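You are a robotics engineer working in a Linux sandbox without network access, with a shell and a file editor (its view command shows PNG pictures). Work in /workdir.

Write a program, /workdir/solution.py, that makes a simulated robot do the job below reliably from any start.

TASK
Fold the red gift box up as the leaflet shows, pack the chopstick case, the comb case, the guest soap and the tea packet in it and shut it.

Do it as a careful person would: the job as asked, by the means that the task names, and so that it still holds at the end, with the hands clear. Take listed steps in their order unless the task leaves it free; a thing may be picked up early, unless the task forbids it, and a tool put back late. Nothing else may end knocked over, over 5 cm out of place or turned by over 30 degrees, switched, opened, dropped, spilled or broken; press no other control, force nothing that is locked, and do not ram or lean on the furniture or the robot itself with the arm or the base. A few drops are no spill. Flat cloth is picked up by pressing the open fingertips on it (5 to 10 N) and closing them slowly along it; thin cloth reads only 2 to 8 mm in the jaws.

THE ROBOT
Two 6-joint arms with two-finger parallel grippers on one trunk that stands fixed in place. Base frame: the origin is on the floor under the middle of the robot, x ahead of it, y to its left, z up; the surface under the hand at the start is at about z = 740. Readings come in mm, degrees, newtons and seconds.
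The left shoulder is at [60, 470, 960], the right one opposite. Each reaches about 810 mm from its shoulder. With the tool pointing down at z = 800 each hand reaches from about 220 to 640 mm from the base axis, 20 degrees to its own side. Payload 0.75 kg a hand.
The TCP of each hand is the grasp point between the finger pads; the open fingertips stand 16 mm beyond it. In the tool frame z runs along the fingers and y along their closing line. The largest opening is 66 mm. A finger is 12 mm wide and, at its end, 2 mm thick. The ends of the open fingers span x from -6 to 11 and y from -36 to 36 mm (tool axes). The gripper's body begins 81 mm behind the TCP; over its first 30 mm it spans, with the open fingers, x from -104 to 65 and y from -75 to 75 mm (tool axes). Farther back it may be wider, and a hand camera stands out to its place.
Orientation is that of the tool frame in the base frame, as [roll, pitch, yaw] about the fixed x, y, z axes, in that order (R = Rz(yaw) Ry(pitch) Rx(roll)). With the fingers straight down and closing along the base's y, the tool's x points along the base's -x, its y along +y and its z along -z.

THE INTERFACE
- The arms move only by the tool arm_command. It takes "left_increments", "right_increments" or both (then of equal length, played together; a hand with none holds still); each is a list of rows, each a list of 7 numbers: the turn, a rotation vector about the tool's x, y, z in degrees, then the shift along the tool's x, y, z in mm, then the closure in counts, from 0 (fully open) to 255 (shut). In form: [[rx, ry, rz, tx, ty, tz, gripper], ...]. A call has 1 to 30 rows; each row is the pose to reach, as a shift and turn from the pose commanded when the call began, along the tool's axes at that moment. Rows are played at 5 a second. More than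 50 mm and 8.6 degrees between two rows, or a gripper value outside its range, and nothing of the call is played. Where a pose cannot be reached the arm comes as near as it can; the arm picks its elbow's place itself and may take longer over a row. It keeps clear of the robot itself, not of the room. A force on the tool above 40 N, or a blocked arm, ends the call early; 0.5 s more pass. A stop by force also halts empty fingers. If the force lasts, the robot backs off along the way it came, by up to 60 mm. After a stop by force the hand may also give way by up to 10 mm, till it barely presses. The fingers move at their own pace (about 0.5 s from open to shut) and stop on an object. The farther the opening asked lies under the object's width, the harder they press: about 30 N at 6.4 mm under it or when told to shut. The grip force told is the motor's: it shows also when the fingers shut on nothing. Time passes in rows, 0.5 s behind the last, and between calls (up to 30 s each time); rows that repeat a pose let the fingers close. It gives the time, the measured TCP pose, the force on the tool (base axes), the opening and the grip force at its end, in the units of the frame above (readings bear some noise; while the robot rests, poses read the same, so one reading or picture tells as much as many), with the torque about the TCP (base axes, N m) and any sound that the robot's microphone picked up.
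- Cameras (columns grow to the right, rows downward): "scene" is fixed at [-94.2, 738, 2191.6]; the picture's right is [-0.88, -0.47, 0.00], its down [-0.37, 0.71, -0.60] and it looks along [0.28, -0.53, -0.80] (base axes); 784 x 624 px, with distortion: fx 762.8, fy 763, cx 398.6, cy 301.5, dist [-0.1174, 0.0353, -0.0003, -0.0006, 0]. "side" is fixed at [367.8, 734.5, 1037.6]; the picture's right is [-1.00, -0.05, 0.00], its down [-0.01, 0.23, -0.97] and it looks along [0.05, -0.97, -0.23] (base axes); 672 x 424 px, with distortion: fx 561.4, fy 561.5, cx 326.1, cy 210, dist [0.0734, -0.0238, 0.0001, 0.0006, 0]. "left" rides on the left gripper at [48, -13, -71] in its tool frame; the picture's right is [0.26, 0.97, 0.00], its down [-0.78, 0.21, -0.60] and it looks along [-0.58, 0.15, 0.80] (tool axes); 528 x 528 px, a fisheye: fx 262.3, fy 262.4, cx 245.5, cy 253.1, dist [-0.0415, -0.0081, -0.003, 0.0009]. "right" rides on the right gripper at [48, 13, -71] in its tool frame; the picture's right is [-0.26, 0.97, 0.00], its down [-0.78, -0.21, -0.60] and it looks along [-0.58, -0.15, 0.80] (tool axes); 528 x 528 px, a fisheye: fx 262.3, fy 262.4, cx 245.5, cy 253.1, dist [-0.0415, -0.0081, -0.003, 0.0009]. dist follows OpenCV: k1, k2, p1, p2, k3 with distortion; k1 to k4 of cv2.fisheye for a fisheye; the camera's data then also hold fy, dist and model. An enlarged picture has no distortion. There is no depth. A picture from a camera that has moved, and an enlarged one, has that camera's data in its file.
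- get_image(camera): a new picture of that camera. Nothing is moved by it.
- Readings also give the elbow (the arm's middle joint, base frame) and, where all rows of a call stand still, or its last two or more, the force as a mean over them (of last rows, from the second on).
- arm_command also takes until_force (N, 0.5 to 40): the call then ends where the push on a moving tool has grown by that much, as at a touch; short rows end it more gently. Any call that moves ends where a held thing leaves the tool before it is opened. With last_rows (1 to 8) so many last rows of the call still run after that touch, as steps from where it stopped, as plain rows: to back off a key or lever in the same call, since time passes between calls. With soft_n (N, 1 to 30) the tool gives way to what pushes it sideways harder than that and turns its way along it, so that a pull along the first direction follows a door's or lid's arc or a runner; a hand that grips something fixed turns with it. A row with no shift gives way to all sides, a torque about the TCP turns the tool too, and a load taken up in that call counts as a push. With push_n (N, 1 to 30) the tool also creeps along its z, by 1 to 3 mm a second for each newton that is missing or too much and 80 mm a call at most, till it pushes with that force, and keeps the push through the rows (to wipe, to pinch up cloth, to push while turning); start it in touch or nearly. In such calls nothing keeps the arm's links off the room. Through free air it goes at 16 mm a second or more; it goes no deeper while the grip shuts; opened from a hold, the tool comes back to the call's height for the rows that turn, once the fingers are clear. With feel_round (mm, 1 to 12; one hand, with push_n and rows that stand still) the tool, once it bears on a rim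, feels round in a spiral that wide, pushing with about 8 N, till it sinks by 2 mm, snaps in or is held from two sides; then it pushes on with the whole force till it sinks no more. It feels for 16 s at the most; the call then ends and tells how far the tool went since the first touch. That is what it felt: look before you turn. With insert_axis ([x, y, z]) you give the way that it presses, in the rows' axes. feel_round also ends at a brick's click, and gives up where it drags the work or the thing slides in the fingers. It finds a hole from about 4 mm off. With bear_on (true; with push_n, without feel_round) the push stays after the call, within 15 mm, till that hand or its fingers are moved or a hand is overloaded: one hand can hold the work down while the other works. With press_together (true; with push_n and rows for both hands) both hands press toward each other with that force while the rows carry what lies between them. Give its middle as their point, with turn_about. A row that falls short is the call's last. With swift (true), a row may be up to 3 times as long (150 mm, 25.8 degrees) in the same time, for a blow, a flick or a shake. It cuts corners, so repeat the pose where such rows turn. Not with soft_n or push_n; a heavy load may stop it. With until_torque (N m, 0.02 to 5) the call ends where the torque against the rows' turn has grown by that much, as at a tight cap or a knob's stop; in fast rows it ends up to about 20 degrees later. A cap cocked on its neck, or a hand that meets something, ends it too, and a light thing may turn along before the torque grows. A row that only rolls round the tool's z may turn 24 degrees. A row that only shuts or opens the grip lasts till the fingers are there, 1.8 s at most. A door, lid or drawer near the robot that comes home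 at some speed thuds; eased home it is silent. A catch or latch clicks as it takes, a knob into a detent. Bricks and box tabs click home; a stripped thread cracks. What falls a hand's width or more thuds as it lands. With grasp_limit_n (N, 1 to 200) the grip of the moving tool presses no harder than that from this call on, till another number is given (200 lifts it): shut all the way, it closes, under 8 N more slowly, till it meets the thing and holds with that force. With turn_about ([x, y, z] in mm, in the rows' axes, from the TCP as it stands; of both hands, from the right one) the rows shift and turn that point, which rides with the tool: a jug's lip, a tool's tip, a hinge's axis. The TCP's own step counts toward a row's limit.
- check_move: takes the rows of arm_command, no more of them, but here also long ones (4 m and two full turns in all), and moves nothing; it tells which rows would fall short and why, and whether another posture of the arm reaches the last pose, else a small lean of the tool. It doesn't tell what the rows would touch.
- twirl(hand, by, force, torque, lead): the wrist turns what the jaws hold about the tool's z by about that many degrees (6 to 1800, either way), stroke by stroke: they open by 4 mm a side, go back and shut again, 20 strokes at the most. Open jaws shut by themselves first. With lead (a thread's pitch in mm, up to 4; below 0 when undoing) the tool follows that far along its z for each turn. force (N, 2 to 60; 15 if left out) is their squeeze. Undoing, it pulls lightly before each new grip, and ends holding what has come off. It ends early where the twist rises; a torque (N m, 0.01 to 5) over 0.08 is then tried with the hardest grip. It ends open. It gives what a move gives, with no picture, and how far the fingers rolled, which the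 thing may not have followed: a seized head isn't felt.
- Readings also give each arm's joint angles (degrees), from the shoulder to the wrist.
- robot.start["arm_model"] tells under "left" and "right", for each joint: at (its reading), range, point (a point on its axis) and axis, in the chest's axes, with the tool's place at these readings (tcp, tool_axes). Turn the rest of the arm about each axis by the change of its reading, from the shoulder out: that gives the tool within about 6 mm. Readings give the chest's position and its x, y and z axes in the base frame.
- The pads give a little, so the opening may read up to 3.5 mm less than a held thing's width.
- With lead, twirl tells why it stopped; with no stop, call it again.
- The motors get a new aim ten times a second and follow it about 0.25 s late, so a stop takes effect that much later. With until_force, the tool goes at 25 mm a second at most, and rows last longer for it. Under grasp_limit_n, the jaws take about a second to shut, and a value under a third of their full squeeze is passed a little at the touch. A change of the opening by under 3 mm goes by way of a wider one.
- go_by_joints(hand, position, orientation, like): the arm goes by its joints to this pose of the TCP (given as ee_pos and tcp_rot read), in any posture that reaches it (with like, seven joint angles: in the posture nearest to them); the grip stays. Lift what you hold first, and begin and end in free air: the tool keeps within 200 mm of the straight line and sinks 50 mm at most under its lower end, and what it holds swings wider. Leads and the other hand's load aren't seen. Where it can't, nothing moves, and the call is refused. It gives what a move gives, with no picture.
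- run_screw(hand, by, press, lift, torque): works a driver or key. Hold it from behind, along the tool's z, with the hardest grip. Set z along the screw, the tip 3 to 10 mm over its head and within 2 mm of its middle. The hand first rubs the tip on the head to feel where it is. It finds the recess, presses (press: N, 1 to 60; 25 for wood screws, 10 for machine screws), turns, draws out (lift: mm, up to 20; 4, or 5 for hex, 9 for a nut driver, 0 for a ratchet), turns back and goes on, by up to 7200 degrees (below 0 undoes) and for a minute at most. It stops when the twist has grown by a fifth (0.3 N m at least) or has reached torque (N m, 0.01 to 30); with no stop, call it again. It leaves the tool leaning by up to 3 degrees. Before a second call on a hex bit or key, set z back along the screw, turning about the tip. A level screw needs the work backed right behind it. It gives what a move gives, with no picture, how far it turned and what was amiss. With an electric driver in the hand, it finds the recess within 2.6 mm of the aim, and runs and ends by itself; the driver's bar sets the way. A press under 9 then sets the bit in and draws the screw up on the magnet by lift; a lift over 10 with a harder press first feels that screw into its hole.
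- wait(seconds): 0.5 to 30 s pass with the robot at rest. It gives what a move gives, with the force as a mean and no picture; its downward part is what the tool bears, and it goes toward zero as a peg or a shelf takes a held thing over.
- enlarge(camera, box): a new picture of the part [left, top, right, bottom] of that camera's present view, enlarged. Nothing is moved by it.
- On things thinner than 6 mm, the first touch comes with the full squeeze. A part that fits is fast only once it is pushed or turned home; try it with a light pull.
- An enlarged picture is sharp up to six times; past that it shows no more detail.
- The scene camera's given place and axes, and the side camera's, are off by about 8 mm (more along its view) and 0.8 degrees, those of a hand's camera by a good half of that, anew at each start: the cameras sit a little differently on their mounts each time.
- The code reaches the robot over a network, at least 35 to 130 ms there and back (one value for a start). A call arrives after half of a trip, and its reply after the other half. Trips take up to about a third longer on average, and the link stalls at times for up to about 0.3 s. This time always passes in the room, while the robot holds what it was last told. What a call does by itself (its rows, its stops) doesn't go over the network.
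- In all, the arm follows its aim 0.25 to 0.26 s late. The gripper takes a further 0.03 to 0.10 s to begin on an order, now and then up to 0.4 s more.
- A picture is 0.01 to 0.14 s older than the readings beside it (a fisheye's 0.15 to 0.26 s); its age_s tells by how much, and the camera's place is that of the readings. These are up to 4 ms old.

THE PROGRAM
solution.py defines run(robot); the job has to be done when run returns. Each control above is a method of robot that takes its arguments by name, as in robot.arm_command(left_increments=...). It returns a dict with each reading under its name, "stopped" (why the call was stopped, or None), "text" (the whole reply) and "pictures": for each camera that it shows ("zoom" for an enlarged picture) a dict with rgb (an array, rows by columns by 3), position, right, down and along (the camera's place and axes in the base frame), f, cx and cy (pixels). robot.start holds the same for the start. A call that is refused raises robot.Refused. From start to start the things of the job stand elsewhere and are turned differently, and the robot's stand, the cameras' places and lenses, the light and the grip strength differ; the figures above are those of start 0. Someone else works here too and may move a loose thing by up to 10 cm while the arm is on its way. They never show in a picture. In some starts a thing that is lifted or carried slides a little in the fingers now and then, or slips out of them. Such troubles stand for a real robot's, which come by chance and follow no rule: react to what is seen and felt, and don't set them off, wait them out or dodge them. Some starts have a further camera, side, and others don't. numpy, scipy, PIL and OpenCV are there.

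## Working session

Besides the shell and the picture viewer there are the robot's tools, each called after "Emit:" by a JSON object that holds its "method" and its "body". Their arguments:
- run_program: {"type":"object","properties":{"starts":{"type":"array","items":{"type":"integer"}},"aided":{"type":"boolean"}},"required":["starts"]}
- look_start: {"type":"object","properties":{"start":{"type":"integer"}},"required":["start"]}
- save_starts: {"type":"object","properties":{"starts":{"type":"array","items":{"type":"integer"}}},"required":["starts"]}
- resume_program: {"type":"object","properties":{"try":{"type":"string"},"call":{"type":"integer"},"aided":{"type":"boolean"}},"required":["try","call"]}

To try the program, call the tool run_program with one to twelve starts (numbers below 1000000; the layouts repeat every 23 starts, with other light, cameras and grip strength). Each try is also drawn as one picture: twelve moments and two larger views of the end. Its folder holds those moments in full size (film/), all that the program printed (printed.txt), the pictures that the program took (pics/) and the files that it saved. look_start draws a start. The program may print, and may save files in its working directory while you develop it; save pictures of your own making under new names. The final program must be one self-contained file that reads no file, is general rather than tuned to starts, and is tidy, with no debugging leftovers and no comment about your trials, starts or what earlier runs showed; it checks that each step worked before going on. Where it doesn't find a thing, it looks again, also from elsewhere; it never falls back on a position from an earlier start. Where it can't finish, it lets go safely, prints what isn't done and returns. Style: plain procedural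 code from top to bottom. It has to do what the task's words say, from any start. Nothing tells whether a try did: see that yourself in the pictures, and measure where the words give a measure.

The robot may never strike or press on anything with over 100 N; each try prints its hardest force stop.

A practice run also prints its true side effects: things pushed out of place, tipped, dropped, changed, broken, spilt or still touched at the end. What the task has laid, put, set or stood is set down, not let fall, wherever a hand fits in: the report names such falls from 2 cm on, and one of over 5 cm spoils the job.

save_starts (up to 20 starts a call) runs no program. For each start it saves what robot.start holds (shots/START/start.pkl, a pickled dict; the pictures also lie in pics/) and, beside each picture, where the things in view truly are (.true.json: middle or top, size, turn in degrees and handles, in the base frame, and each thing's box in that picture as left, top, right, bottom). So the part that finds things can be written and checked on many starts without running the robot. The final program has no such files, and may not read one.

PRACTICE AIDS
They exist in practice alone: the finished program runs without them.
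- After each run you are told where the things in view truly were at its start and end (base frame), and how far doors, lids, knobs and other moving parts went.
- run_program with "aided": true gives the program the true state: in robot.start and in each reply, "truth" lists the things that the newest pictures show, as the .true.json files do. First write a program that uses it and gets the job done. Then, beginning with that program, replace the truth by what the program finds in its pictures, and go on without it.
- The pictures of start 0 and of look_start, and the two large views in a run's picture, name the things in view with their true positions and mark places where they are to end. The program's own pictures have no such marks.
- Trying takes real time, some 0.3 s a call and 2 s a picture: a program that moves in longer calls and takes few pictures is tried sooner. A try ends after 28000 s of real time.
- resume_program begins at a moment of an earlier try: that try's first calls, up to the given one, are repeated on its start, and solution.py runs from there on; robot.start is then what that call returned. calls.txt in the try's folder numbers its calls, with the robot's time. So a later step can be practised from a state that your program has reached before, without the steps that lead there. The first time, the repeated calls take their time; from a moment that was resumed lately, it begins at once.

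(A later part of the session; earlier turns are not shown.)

View /workdir/pics/v.png

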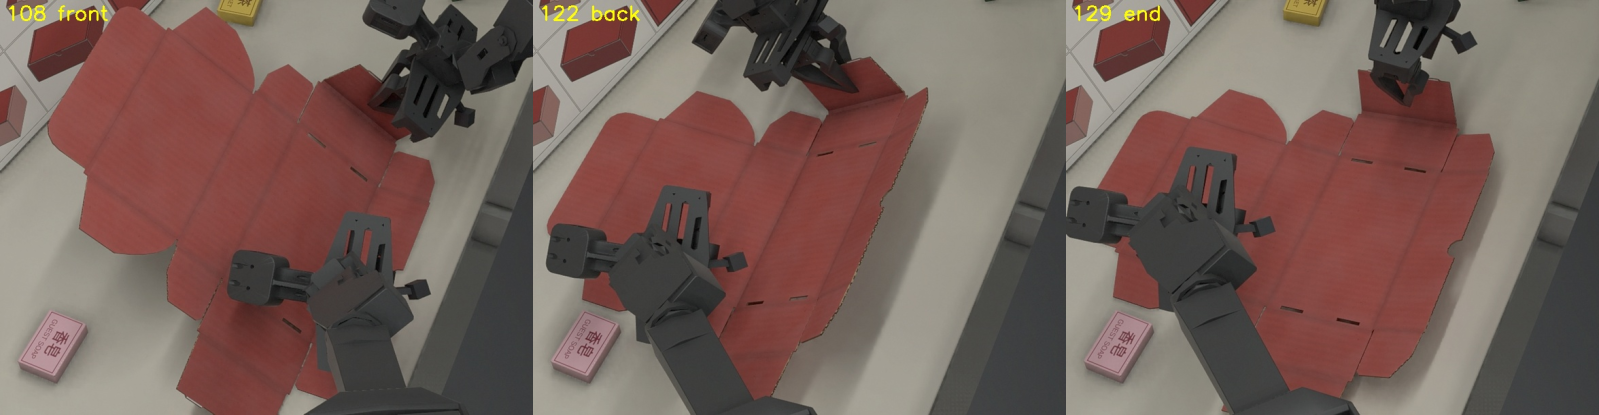

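```bash
cd /workdir; ls; ls src dev; wc -l src/* dev/*.py
```

```text
build.py
dev
dry.py
pics
runs
sheet.py
shots
solution.py
src
start0
dev:
base0.py
box.py
cam.py
devtools.py
e1.py
e2.py
e3.py
fit_008_start5.pkl
fit_008_start9.pkl
geo.py
kin.py
lib.py
m.py
mv.py
t1.py
t2.py
t3.py
t4.py
t5.py
t6.py
t7.py
x1.py

src:
a_kin.py
b_arm.py
c_model.py
d_cam.py
e_calib.py
g_hold.py
   96 src/a_kin.py
  159 src/b_arm.py
   95 src/c_model.py
  124 src/d_cam.py
   46 src/e_calib.py
   45 src/g_hold.py
   18 dev/base0.py
   83 dev/box.py
   41 dev/cam.py
   67 dev/devtools.py
   23 dev/e1.py
   36 dev/e2.py
   21 dev/e3.py
   62 dev/geo.py
   31 dev/kin.py
  565 dev/lib.py
   38 dev/m.py
   14 dev/mv.py
   13 dev/t1.py
   38 dev/t2.py
   26 dev/t3.py
   10 dev/t4.py
   21 dev/t5.py
    8 dev/t6.py
   11 dev/t7.py
   30 dev/x1.py
 1721 total
```

```bash
cd /workdir; cat src/a_kin.py src/b_arm.py
```

```text
import numpy as np
import cv2
from scipy.ndimage import map_coordinates
from scipy.optimize import least_squares
from scipy.spatial.transform import Rotation

# ---------------------------------------------------------------- geometry

X, Y, Z = np.eye(3)
TABLE = 740.0
SIDE = {'left': 1, 'right': -1}
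OTHER = {'left': 'right', 'right': 'left'}
TIP = np.array([3.1, 0.0, 16.0])
FLANGE = np.array([[0, 0, 1], [0, 1, 0], [-1, 0, 0.0]])
LINKS = np.array([[0, 0, 0], [59.55, 0, 300], [200, 0, 0], [100, 0, 0], [104.7, 0, 0], [95, 0, 0]])
LIMITS = np.array([[-175, 175], [-104, 70], [2, 178], [-175, 175], [-105, 126], [-175, 175.0]])


class Failed(Exception):
    """A step that could not be done."""


def vec(*values):
    return np.array(values, float)


def unit(v):
    return v / (np.linalg.norm(v) + 1e-12)


def rot(axis, degrees):
    a = np.radians(degrees)
    x, y, z = axis
    k = np.array([[0, -z, y], [z, 0, -x], [-y, x, 0.0]])
    return np.eye(3) + np.sin(a) * k + (1 - np.cos(a)) * k @ k


def turn(rotvec):
    return rot(unit(np.asarray(rotvec, float)), np.linalg.norm(rotvec))


def turn_vector(R):
    return Rotation.from_matrix(R).as_rotvec(degrees=True)


def tool(azimuth, tilt, spin):
    """Fingers down, spun about the vertical, then the wrist leaned by tilt toward the azimuth."""
    a = np.radians(azimuth)
    return rot((-np.sin(a), np.cos(a), 0), tilt) @ rot(Z, spin) @ np.diag([-1.0, 1, -1])


def drop(R):
    """How far the lowest corner of the shut fingertips lies under their middle."""
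    return 5 * abs(R[2, 0]) + 1.5 * abs(R[2, 1])


def chain(hand, q):
    """TCP place and axes, joint places and joint axes for joint angles q."""
    p, R, points, axes = vec(60, 470 * SIDE[hand], 960), np.eye(3), [], []
    for axis, angle, link in zip((Z, Y, Y, X, Y, X), q - vec(0, 0, 90, 0, 0, 0), LINKS):
        points.append(p)
        axes.append(R @ axis)
        R = R @ rot(axis, angle)
        p = p + R @ link
    return p, R @ FLANGE, np.array(points), np.array(axes)


def solve_joints(hand, p, R, near):
    """Joint angles that put the TCP at p with axes R, or None when out of reach."""
    w = p - 199.7 * R[:, 2] - vec(60, 470 * SIDE[hand], 960)
    upper, d = np.hypot(59.55, 300), np.linalg.norm(w)
    if d > upper + 299:
        return None
    bend = np.degrees(np.arctan2(300, 59.55))
    waist = np.degrees(np.arctan2(w[1], w[0]))
    shoulder = bend - np.degrees(np.arctan2(w[2], np.hypot(w[0], w[1]))
                                 + np.arccos((upper ** 2 + d * d - 9e4) / (2 * upper * d)))
    elbow = 270 - bend - np.degrees(np.arccos((upper ** 2 + 9e4 - d * d) / (600 * upper)))
    M = (rot(Z, waist) @ rot(Y, shoulder + elbow - 90)).T @ R @ FLANGE.T
    a, b, c = np.degrees([np.arctan2(M[1, 0], -M[2, 0]), np.arccos(np.clip(M[0, 0], -1, 1)),
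                          np.arctan2(M[0, 1], M[0, 2])])
    options = [vec(waist, shoulder, elbow, a, b, c),
               vec(waist, shoulder, elbow, a % 360 - 180, -b, c % 360 - 180)]
    return min(options, key=lambda q: np.abs(q - near)[3:5].sum())


def gravity_torque(hand, q):
    p, R, points, axes = chain(hand, q)
    masses = ((1, points[1] + 0.69 * (points[2] - points[1]), 0.79),
              (2, points[2] + 0.52 * (points[3] - points[2]), 0.32),
              (3, (points[3] + points[4]) / 2, 0.41), (5, p + R @ vec(-12, 0, -108), 0.81))
    torque = np.zeros(6)
    for last, centre, mass in masses:
        arm = (centre - points[:last + 1]) / 1000
        torque[:last + 1] += 9.81 * mass * (axes[:last + 1, 1] * arm[:, 0] - axes[:last + 1, 0] * arm[:, 1])
    return torque


# ---------------------------------------------------------------- moving the arms

STATE = {}
ARM = {}
OPEN, SHUT = 0, 255
GIVE = vec(0.15, 0.16, 0.13, 0.6, 0.35, 1.0)


def begin(robot):
    STATE.update(robot=robot, reply=robot.start)
    for hand in SIDE:
        ARM[hand] = dict(offset=np.zeros(6), shift=np.zeros(3), mount=np.zeros(6), grip=OPEN,
                         band=vec(0.15, 0.82, 0.45, 0.27, 0.28, 0.3), sag=vec(0, 0.16, 0.11, 0.3, 0.3, 0),
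                         heading=np.zeros(6), push=np.zeros(3), rests=[])
        ARM[hand]['aim'] = ARM[hand]['sent'] = read_joints(hand)


def read_joints(hand):
    reply, s = STATE['reply'], -SIDE[hand]
    coarse = np.array(reply[hand + '_joint angles'], float)[[0, 1, 3, 4, 5, 6]] * vec(s, 1, 1, s, 1, s)
    R = Rotation.from_euler('xyz', reply[hand + '_tcp_rot'], degrees=True).as_matrix()
    fine = solve_joints(hand, np.array(reply[hand + '_ee_pos'], float), R, coarse)
    return coarse if fine is None else np.clip(fine, coarse - 0.06, coarse + 0.06)


def tip_at(hand, q):
    """True place and axes of the fingertips for the joint readings q."""
    p, R = chain(hand, q + ARM[hand]['offset'])[:2]
    return p + R @ TIP + ARM[hand]['shift'], R


def tip(hand):
    return tip_at(hand, read_joints(hand))


def aim(hand):
    return tip_at(hand, ARM[hand]['aim'])


def joints_for(hand, p, R, near=None):
    """Joint readings at which the fingertips truly have that pose; None if there are none."""
    arm = ARM[hand]
    near = vec(0, 0, 90, 0, 60, 0) if near is None else near + arm['offset']
    q = solve_joints(hand, p - R @ TIP - arm['shift'], R, near)
    if q is None:
        return None
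    q = q - arm['offset']
    return q if np.all((q > LIMITS[:, 0] + 2) & (q < LIMITS[:, 1] - 1.5)) else None


def jump(hand, p, R):
    """Go by the joints, which also makes the commanded pose known."""
    q = solve_joints(hand, p, R, vec(0, 0, 90, 0, 60, 0))
    angles = Rotation.from_matrix(R).as_euler('xyz', degrees=True)
    STATE['reply'] = STATE['robot'].go_by_joints(hand=hand, position=p.tolist(), orientation=angles.tolist())
    ARM[hand].update(sent=q, aim=read_joints(hand), heading=np.zeros(6))


def plan(hand, poses, speed, count=None):
    """Joint rows along straight pieces through the poses (place, axes), at speed mm/s."""
    q = ARM[hand]['aim']
    p, R = tip_at(hand, q)
    knots, times = [(p, R)], [0.0]
    for p1, R1 in poses:
        R1 = R if R1 is None else R1
        seconds = max(np.linalg.norm(p1 - p) / min(speed, 150),
                      np.linalg.norm(turn_vector(R1 @ R.T)) / min(30, 0.6 * speed))
        p, R = np.asarray(p1, float), R1
        knots.append((p, R))
        times.append(times[-1] + seconds + 1e-6)
    rows = []
    for t in np.linspace(0, times[-1], (count or int(np.ceil(times[-1] * 5))) + 1)[1:]:
        k = min(np.searchsorted(times, t) - 1, len(times) - 2)
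        (p0, R0), (p1, R1) = knots[k], knots[k + 1]
        s = (t - times[k]) / (times[k + 1] - times[k])
        q = joints_for(hand, p0 + s * (p1 - p0), turn(s * turn_vector(R1 @ R0.T)) @ R0, q)
        if q is None:
            raise Failed('the %s hand cannot reach %s' % (hand, np.round(p1)))
        rows.append(q)
    return rows


def split_long_rows(commands):
    result = {hand: [] for hand in commands}
    last = {hand: ARM[hand]['sent'] for hand in commands}
    for row in zip(*commands.values()):
        pieces = 1
        for hand, q in zip(commands, row):
            (p0, R0), (p1, R1) = chain(hand, last[hand])[:2], chain(hand, q)[:2]
            size = max(np.linalg.norm(p1 - p0) / 46, np.linalg.norm(turn_vector(R1 @ R0.T)) / 8)
            pieces = max(pieces, int(np.ceil(size)))
        for hand, q in zip(commands, row):
            result[hand].extend(np.linspace(last[hand], q, pieces + 1)[1:])
            last[hand] = q
    return result


def play(rows, grips=None, pushes=None, **options):
    """Play joint rows {hand: rows}, each joint led by its friction and held up against its sag."""
    count = max(len(r) for r in rows.values())
    commands = {}
    for hand, qs in rows.items():
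        arm, commands[hand] = ARM[hand], []
        arm['grip'] = (grips or {}).get(hand, arm['grip'])
        forces = np.linspace(arm['push'], (pushes or {}).get(hand, arm['push']), count + 1)[1:]
        for q, arm['push'] in zip(list(qs) + [qs[-1]] * (count - len(qs)), forces):
            p, R, points, axes = chain(hand, q)
            load = np.cross(axes, p + R @ TIP - points) @ arm['push'] / 1000
            arm['heading'] = np.clip(arm['heading'] + (q - arm['aim']) / 0.04, -1, 1)
            arm['aim'] = q
            commands[hand].append(q + arm['heading'] * arm['band'] - arm['sag'] * gravity_torque(hand, q) + GIVE * load)
    commands = split_long_rows(commands)
    for first in range(0, len(commands[hand]), 30):
        increments = {}
        for hand in rows:
            p0, R0 = chain(hand, ARM[hand]['sent'])[:2]
            increments[hand + '_increments'] = [
                [*turn_vector(R0.T @ R).tolist(), *(R0.T @ (p - p0)).tolist(), int(ARM[hand]['grip'])]
                for p, R in (chain(hand, q)[:2] for q in commands[hand][first:first + 30])]
            ARM[hand]['sent'] = commands[hand][first:first + 30][-1]
        STATE['reply'] = STATE['robot'].arm_command(**increments, **options)
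        if STATE['reply']['stopped'] or 'out of reach' in STATE['reply']['text']:
            raise Failed('the arm was stopped: %s' % (STATE['reply']['stopped'] or 'out of reach'))


def move(hand, poses, speed=120, grip=None, push=None):
    play({hand: plan(hand, poses, speed)}, None if grip is None else {hand: grip},
         None if push is None else {hand: push})


def move_both(paths, speed=120, grips=None):
    play({hand: plan(hand, poses, speed) for hand, poses in paths.items()}, grips)


def move_together(paths, speed):
    """Both hands set out and arrive at the same time."""
    count = max(len(plan(hand, poses, speed)) for hand, poses in paths.items())
    play({hand: plan(hand, poses, speed, count) for hand, poses in paths.items()})


def set_grip(hand, grip, **options):
    play({hand: [ARM[hand]['aim']] * 2}, {hand: grip}, **options)


def note_rest(hand):
    """Learn the joints' friction and sag from where the arm has come to rest in free air."""
    arm, q = ARM[hand], read_joints(hand)
    arm['rests'].append((arm['sent'] - q, arm['heading'].copy(), gravity_torque(hand, q)))
    lag, heading, torque = (np.array(v) for v in zip(*arm['rests']))
    for j in (0, 1, 2, 4):
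        A = np.vstack([np.stack([heading[:, j], -torque[:, j]], 1), [[0.7, 0], [0, 2.0]]])
        b = np.r_[lag[:, j], 0.7 * arm['band'][j], 2.0 * arm['sag'][j]]
        arm['band'][j], arm['sag'][j] = np.linalg.lstsq(A, b, rcond=None)[0]


def rest(seconds=0.5):
    STATE['reply'] = STATE['robot'].wait(seconds=seconds)
```

```bash
cd /workdir; cat src/c_model.py src/d_cam.py src/e_calib.py src/g_hold.py
```

```text
# ---------------------------------------------------------------- the box's shape
# Box axes: u from the front wall toward the lid, v to the left, w up; mm on the flat blank.

CARD = 1.5


def mirrored(half):
    return half + [(u, -v) for u, v in half[::-1]]


def make_panels():
    """name: (parent, a point on the crease, the crease's axis, outline)"""
    ear = [(58, 98.5), (58, 145.8), (62.3, 150), (95.1, 150), (109.1, 125), (111.1, 98.5)]
    wing = [(114.9, 92.7), (116.4, 100.7), (119.7, 108), (126.2, 116.5), (134.7, 124.5), (146.7, 132),
            (161.2, 141.1), (200.3, 141.1), (217.8, 92.7)]
    panels = {
        'base': (None, (0, 0), X, mirrored([(-56, 100.5), (56, 100.5)])),
        'front': ('base', (-56, 0), Y,
                  mirrored([(-102, 0.01), (-103.5, 5.5), (-107, 9.5), (-112.6, 11), (-112.6, 98.5), (-56, 98.5)])),
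        'back': ('base', (56, 0), -Y, mirrored([(56, 98.5), (113, 98.5)])),
        'lid': ('back', (113, 0), -Y, mirrored([(113, 92.7), (222, 92.7)])),
        'tuck': ('lid', (222, 0), -Y,
                 mirrored([(222, 88.1), (251.5, 88.1), (260, 86.4), (267, 81.7), (271.8, 74.5), (273.5, 66.1)]))}
    for side, s in SIDE.items():
        for name, parent, crease, outline in (
                ('front ear', 'front', 98.5, [(-u, v) for u, v in ear]),
                ('back ear', 'back', 98.5, ear),
                ('wing', 'lid', 92.7, wing),
                ('outer', 'base', 100.5, [(-56.5, 100.5), (-56.5, 157.7), (56.5, 157.7), (56.5, 100.5)]),
                ('top', side + ' outer', 157.7, [(-53.6, 157.7), (-53.4, 162.5), (53.4, 162.5), (53.6, 157.7)]),
                ('inner', side + ' top', 162.5, [(-53.4, 162.5), (-50.6, 217.8), (50.6, 217.8), (53.4, 162.5)])):
            panels[side + ' ' + name] = (parent, (0, crease * s), X * s, [(u, v * s) for u, v in outline])
    return panels


def sample_rim(outline, step=4.0):
    """Points along an outline with their outward directions, and the ring of points between them."""
    a = np.array(outline, float)
    b = np.roll(a, -1, 0)
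    sense = np.sign((a[:, 0] * b[:, 1] - a[:, 1] * b[:, 0]).sum())
    points, normals, ring = [], [], []
    for p, q in zip(a, b):
        n, d = max(1, round(np.linalg.norm(q - p) / step)), unit(q - p)
        for k in range(n):
            points.append([*(p + (q - p) * (k + 0.5) / n), 0])
            ring.append([*(p + (q - p) * k / n), 0])
            normals.append([sense * d[1], -sense * d[0], 0])
    return np.array(points), np.array(normals), np.array(ring)


def flat_outline():
    """The points of the panels' rims that border the table while the blank lies flat."""
    points, normals = [], []
    for name, (p, d, _) in RIMS.items():
        free = np.ones(len(p), bool)
        for panel in PANELS.values():
            outline = np.array(panel[3], np.float32)
            free &= np.array([cv2.pointPolygonTest(outline, (u, v), True) < -1 for u, v, _ in p + 3.3 * d])
        if name.endswith('inner'):
            free &= ~((np.abs(np.abs(p[:, 0]) - 30) < 13) & (np.abs(p[:, 1]) > 216))
        points.append(p[free])
        normals.append(d[free])
    return np.vstack(points), np.vstack(normals)


PANELS = make_panels()
RIMS = {name: sample_rim(panel[3]) for name, panel in PANELS.items()}
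FLAT_POINTS, FLAT_NORMALS = flat_outline()
BOX = {'x': 0.0, 'y': 0.0, 'yaw': 0.0}


def frames(box):
    """For each panel the turn and shift that carry its flat coordinates into the room."""
    result = {'base': (rot(Z, box['yaw']), vec(box['x'], box['y'], TABLE + CARD / 2))}
    for name, (parent, point, axis, _) in PANELS.items():
        if parent:
            (R, t), Q, p = result[parent], rot(axis, box.get(name, 0)), vec(*point, 0)
            result[name] = (R @ Q, t + R @ (p - Q @ p))
    return result


def at(u, v, w):
    """The room's point at box coordinates u, v and height w over the table."""
    return vec(BOX['x'], BOX['y'], TABLE) + rot(Z, BOX['yaw']) @ vec(u, v, w)


def in_box(p):
    return rot(Z, -BOX['yaw']) @ (p - vec(BOX['x'], BOX['y'], TABLE))


def lean(azimuth, tilt, spin):
    """tool(), with the directions counted from the box's u."""
    return tool(azimuth + BOX['yaw'], tilt, spin + BOX['yaw'])


# ---------------------------------------------------------------- cameras

def camera_pose(picture):
    u, _, vt = np.linalg.svd(np.stack([picture['right'], picture['down'], picture['along']], 1))
    return u @ vt, np.array(picture['position'], float)


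def project(picture, points, pose=None):
    R, t = pose or picture['pose']
    c = (np.asarray(points, float) - t) @ R
    x, y, z = c[..., 0], c[..., 1], c[..., 2]
    k = picture.get('dist')
    if picture.get('model') == 'fisheye':
        r = np.hypot(x, y) + 1e-9
        angle = np.arctan2(r, z)
        a2 = np.minimum(angle, 1.5) ** 2
        s = angle * (1 + a2 * (k[0] + a2 * (k[1] + a2 * (k[2] + a2 * k[3])))) / r
        a, b = x * s, y * s
    else:
        a, b = x / np.maximum(z, 1e-3), y / np.maximum(z, 1e-3)
        if picture.get('model') == 'radial':
            r2 = np.minimum(a * a + b * b, 1.5)
            s = 1 + r2 * (k[0] + r2 * (k[1] + r2 * k[4]))
            a, b = (a * s + 2 * k[2] * a * b + k[3] * (r2 + 2 * a * a),
                    b * s + k[2] * (r2 + 2 * b * b) + 2 * k[3] * a * b)
    return np.stack([picture['f'] * a + picture['cx'], picture.get('fy', picture['f']) * b + picture['cy']], -1)


def hand_camera(hand, q):
    """True pose of a hand's camera at the joint readings q."""
    s, mount = SIDE[hand], ARM[hand]['mount']
    p, R = tip_at(hand, q)
    axes = np.array([[0.2559 * s, -0.7757, -0.5769], [0.9667, 0.2054 * s, 0.1525 * s], [0, -0.5968, 0.8024]])
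    return R @ turn(mount[3:]) @ axes, p + R @ (vec(48, -13 * s, -70.5) + mount[:3] - TIP)


def take(camera):
    picture = STATE['robot'].get_image(camera=camera)['pictures'][camera]
    picture['camera'] = camera
    if camera in SIDE:
        picture['joints'] = read_joints(camera)
        picture['pose'] = hand_camera(camera, picture['joints'])
    else:
        picture['pose'] = STATE.get(camera) or camera_pose(picture)
    return picture


def card_maps(picture):
    """How red each pixel is, and its green value, in which card and table differ most."""
    if 'red' not in picture:
        f = cv2.GaussianBlur(picture['rgb'].astype(np.float32), (0, 0), 0.6) + 2
        picture['red'], picture['green'] = (f[..., 0] - np.maximum(f[..., 1], f[..., 2])) / f[..., 0], f[..., 1]
    return picture['red'], picture['green']


def find_edges(picture, pixels, normals, reach):
    """Offset along each normal to the nearest step from card to something bright, and whether there is one."""
    red, green = card_maps(picture)
    s = np.arange(-reach - 3, reach + 3.01, 0.5)
    c = pixels[:, None, :] + s[None, :, None] * normals[:, None, :]
    r, g = (map_coordinates(m, [c[..., 1], c[..., 0]], order=1) for m in (red, green))
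    middle, g0, g1 = (g[:, :-12] + g[:, 12:]) / 2, g[:, 6:-6], g[:, 7:-5]
    step = (r[:, :-12] > 0.42) & (r[:, 12:] < 0.25) & (g[:, 12:] > 1.6 * g[:, :-12]) & (g0 <= middle) & (g1 > middle)
    offsets = s[6:-6] + 0.5 * (middle - g0) / np.maximum(g1 - g0, 1e-3)
    best = np.arange(len(pixels)), np.argmin(np.where(step, np.abs(offsets), 1e9), 1)
    return offsets[best], step[best]


def edge_normals(picture, points, along, outward, pose):
    pixels = project(picture, points, pose)
    t = project(picture, points + along, pose) - pixels
    n = np.stack([t[:, 1], -t[:, 0]], 1) / (np.linalg.norm(t, axis=1)[:, None] + 1e-9)
    return pixels, n * np.sign(((project(picture, points + outward, pose) - pixels) * n).sum(1))[:, None]


def fit_camera(picture, reaches=(40, 30, 20, 14, 10, 6, 4, 3, 3)):
    """The camera's true pose from the flat blank's outline, with its weight matrix; None if too little shows."""
    (R0, t0), (B, b) = picture['pose'], frames(BOX)['base']
    points, outward = FLAT_POINTS @ B.T + b, FLAT_NORMALS @ B.T
    points = points + np.where(((t0 - points) * outward).sum(1) > 0, -CARD / 2, CARD / 2)[:, None] * Z
    x, prior = np.zeros(6), vec(10, 10, 10, 4, 4, 4) ** -2

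    def pose(x):
        return turn(x[3:]) @ R0, t0 + x[:3]

    for reach in reaches:
        pixels, normals = edge_normals(picture, points, np.cross(Z, outward), outward, pose(x))
        d, ok = find_edges(picture, pixels, normals, reach)
        if ok.sum() < 30:
            return None
        J = np.stack([((project(picture, points[ok], pose(x + 0.01 * e)) - pixels[ok]) * normals[ok]).sum(1) * 100
                      for e in np.eye(6)], 1)
        d, dx = d[ok], np.zeros(6)
        for _ in range(5):
            w = 1 / (1 + ((d - J @ dx) / (0.15 * reach)) ** 2) / (0.15 * reach + 0.3) ** 2
            weight = J.T @ (J * w[:, None]) + np.diag(prior)
            dx = np.linalg.solve(weight, J.T @ (w * d) - prior * x)
        x = x + dx
    close = np.abs(d - J @ dx) < 1
    return (pose(x), weight) if close.sum() > 60 and close.mean() > 0.8 else None


def fit_arm(hand, views, touches=()):
    """Joint offsets, shift and camera mount that explain the camera poses seen at the given joint readings."""
    arm = ARM[hand]
    spread = vec(0.7, 0.7, 0.7, 4, 4, 4, 7, 7, 1.5, 4, 4, 4, 0.5, 0.5, 0.5)
    roots = [np.linalg.cholesky(np.linalg.inv(np.linalg.inv(w) + np.diag(vec(.3, .3, .3, .07, .07, .07) ** 2))).T
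             for _, _, w in views]

    def errors(x):
        arm.update(offset=x[:6], shift=x[6:9], mount=x[9:])
        result = []
        for (q, (R, t), _), root in zip(views, roots):
            Rm, tm = hand_camera(hand, q)
            result.extend(root @ np.r_[tm - t, turn_vector(Rm @ R.T)])
        for q in touches:
            p, R = tip_at(hand, q)
            result.append((p[2] - drop(R) - TABLE - CARD) / 0.1)
        return np.r_[result, x / spread]

    fit = least_squares(errors, np.r_[arm['offset'], arm['shift'], arm['mount']], loss='soft_l1', f_scale=2)
    return np.sqrt(np.mean(errors(fit.x)[:6 * len(views)] ** 2))


# ---------------------------------------------------------------- getting ready

def park_pose(hand):
    return vec(250, 400 * SIDE[hand], 985), tool(0, 0, 0)


def park(hand):
    p, R = aim(hand)
    move(hand, [(vec(p[0], p[1], max(p[2], 930)), R), park_pose(hand)], 220)


def calibrate(hand):
    """Look at the flat blank from many postures and learn where the hand truly is."""
    s, views = SIDE[hand], []
    for x, y, z, azimuth, tilt, spin in (
            (330, 30, 900, 130, 25, -30), (400, 0, 860, 170, 35, -10), (330, -10, 830, 110, 35, 20),
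            (300, 40, 850, 80, 25, 50), (370, 60, 880, 110, 5, 0), (390, 20, 830, 120, 25, -60),
            (310, 0, 870, 140, 35, -100), (290, -20, 840, 100, 30, -60)):
        p = vec(x + 0.5 * (BOX['x'] - 350), s * y + 0.6 * BOX['y'], z)
        R = tool(s * azimuth, tilt, s * spin)
        while joints_for(hand, p, R) is None or joints_for(hand, p, R)[2] < 25:
            p = p + 10 * unit(vec(60, 470 * s, z) - p)
        move(hand, [(p, R)], 200)
        rest()
        note_rest(hand)
        picture = take(hand)
        found = fit_camera(picture)
        if found:
            views.append((picture['joints'], *found))
            error = fit_arm(hand, views)
    if len(views) < 5 or error > 3:
        raise Failed('the %s hand could not take its bearings from the blank' % hand)
    ARM[hand]['views'] = views
    return len(views), error


def touch_blank(hand):
    s, views = SIDE[hand], ARM[hand]['views']
    R = tool(s * 110, 35 if hand == 'left' else 15, 0)
    move(hand, [(at(0, 70 * s, 30), R)], 150, SHUT)
    move(hand, [(at(0, 70 * s, -4), R)], 30)
    error = fit_arm(hand, views, [read_joints(hand)])
    move(hand, [(at(0, 70 * s, 60), R)])
    return len(views), error


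# ---------------------------------------------------------------- holding, sliding and lifting the card

def way(u, v, w=0):
    """The room's direction for a direction in box axes."""
    return rot(Z, BOX['yaw']) @ vec(u, v, w)


def press(spots, force):
    """Set shut fingertips on the card, {hand: (u, v, axes)}, and press with that force."""
    move_both({hand: [(at(u, v, 25), R)] for hand, (u, v, R) in spots.items()}, 150, dict.fromkeys(spots, SHUT))
    move_both({hand: [(at(u, v, CARD + drop(R) - 0.5), R)] for hand, (u, v, R) in spots.items()}, 40)
    play({hand: [ARM[hand]['aim']] * 3 for hand in spots}, None, dict.fromkeys(spots, -force * Z))


def slide_box(x, y, yaw):
    """Draw the card over the table under both hands' fingertips."""
    press({'left': (10, 130, tool(110, 10, -20)), 'right': (30, -130, tool(-110, 0, 20))}, 5)
    spots = {hand: in_box(tip(hand)[0]) * vec(1, 1, 0) for hand in SIDE}
    start, goal = vec(BOX['x'], BOX['y'], BOX['yaw']), vec(x, y, yaw)
    paths = {hand: [vec(*pose[:2], aim(hand)[0][2]) + rot(Z, pose[2]) @ spots[hand]
                    for pose in np.linspace(start, goal, 5)[1:]] for hand in SIDE}
    drags = {}
    for hand in SIDE:
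        ahead = unit(paths[hand][-1] - aim(hand)[0])
        force = 11 - 5 * ahead @ unit(aim(hand)[0] - vec(60, 470 * SIDE[hand], TABLE))
        drags[hand] = force * (0.5 * ahead - Z)
    play({hand: [ARM[hand]['aim']] for hand in SIDE}, None, drags)
    move_together({hand: [(p, None) for p in paths[hand]] for hand in SIDE}, 40)
    move_together({hand: [(aim(hand)[0] + (paths[hand][-1] - tip(hand)[0]) * vec(1, 1, 0), None)] for hand in SIDE}, 25)
    left, right = tip('left')[0], tip('right')[0]
    line, was = left - right, spots['left'] - spots['right']
    yaw = np.degrees(np.arctan2(was[0], was[1]) - np.arctan2(line[0], line[1]))
    centre = (left + right - rot(Z, yaw) @ (spots['left'] + spots['right'])) / 2
    BOX.update(x=centre[0], y=centre[1], yaw=yaw)
    let_go('left', 'right')


def let_go(*hands, height=40):
    """Take the push off without drawing the card along, and lift the hands."""
    for hand in hands:
        ARM[hand]['aim'] = read_joints(hand)
    play({hand: plan(hand, [(tip(hand)[0] + 2 * Z, None)], 10, 2) for hand in hands}, None, dict.fromkeys(hands, np.zeros(3)))
    move_both({hand: [(aim(hand)[0] + height * Z, None)] for hand in hands})
```

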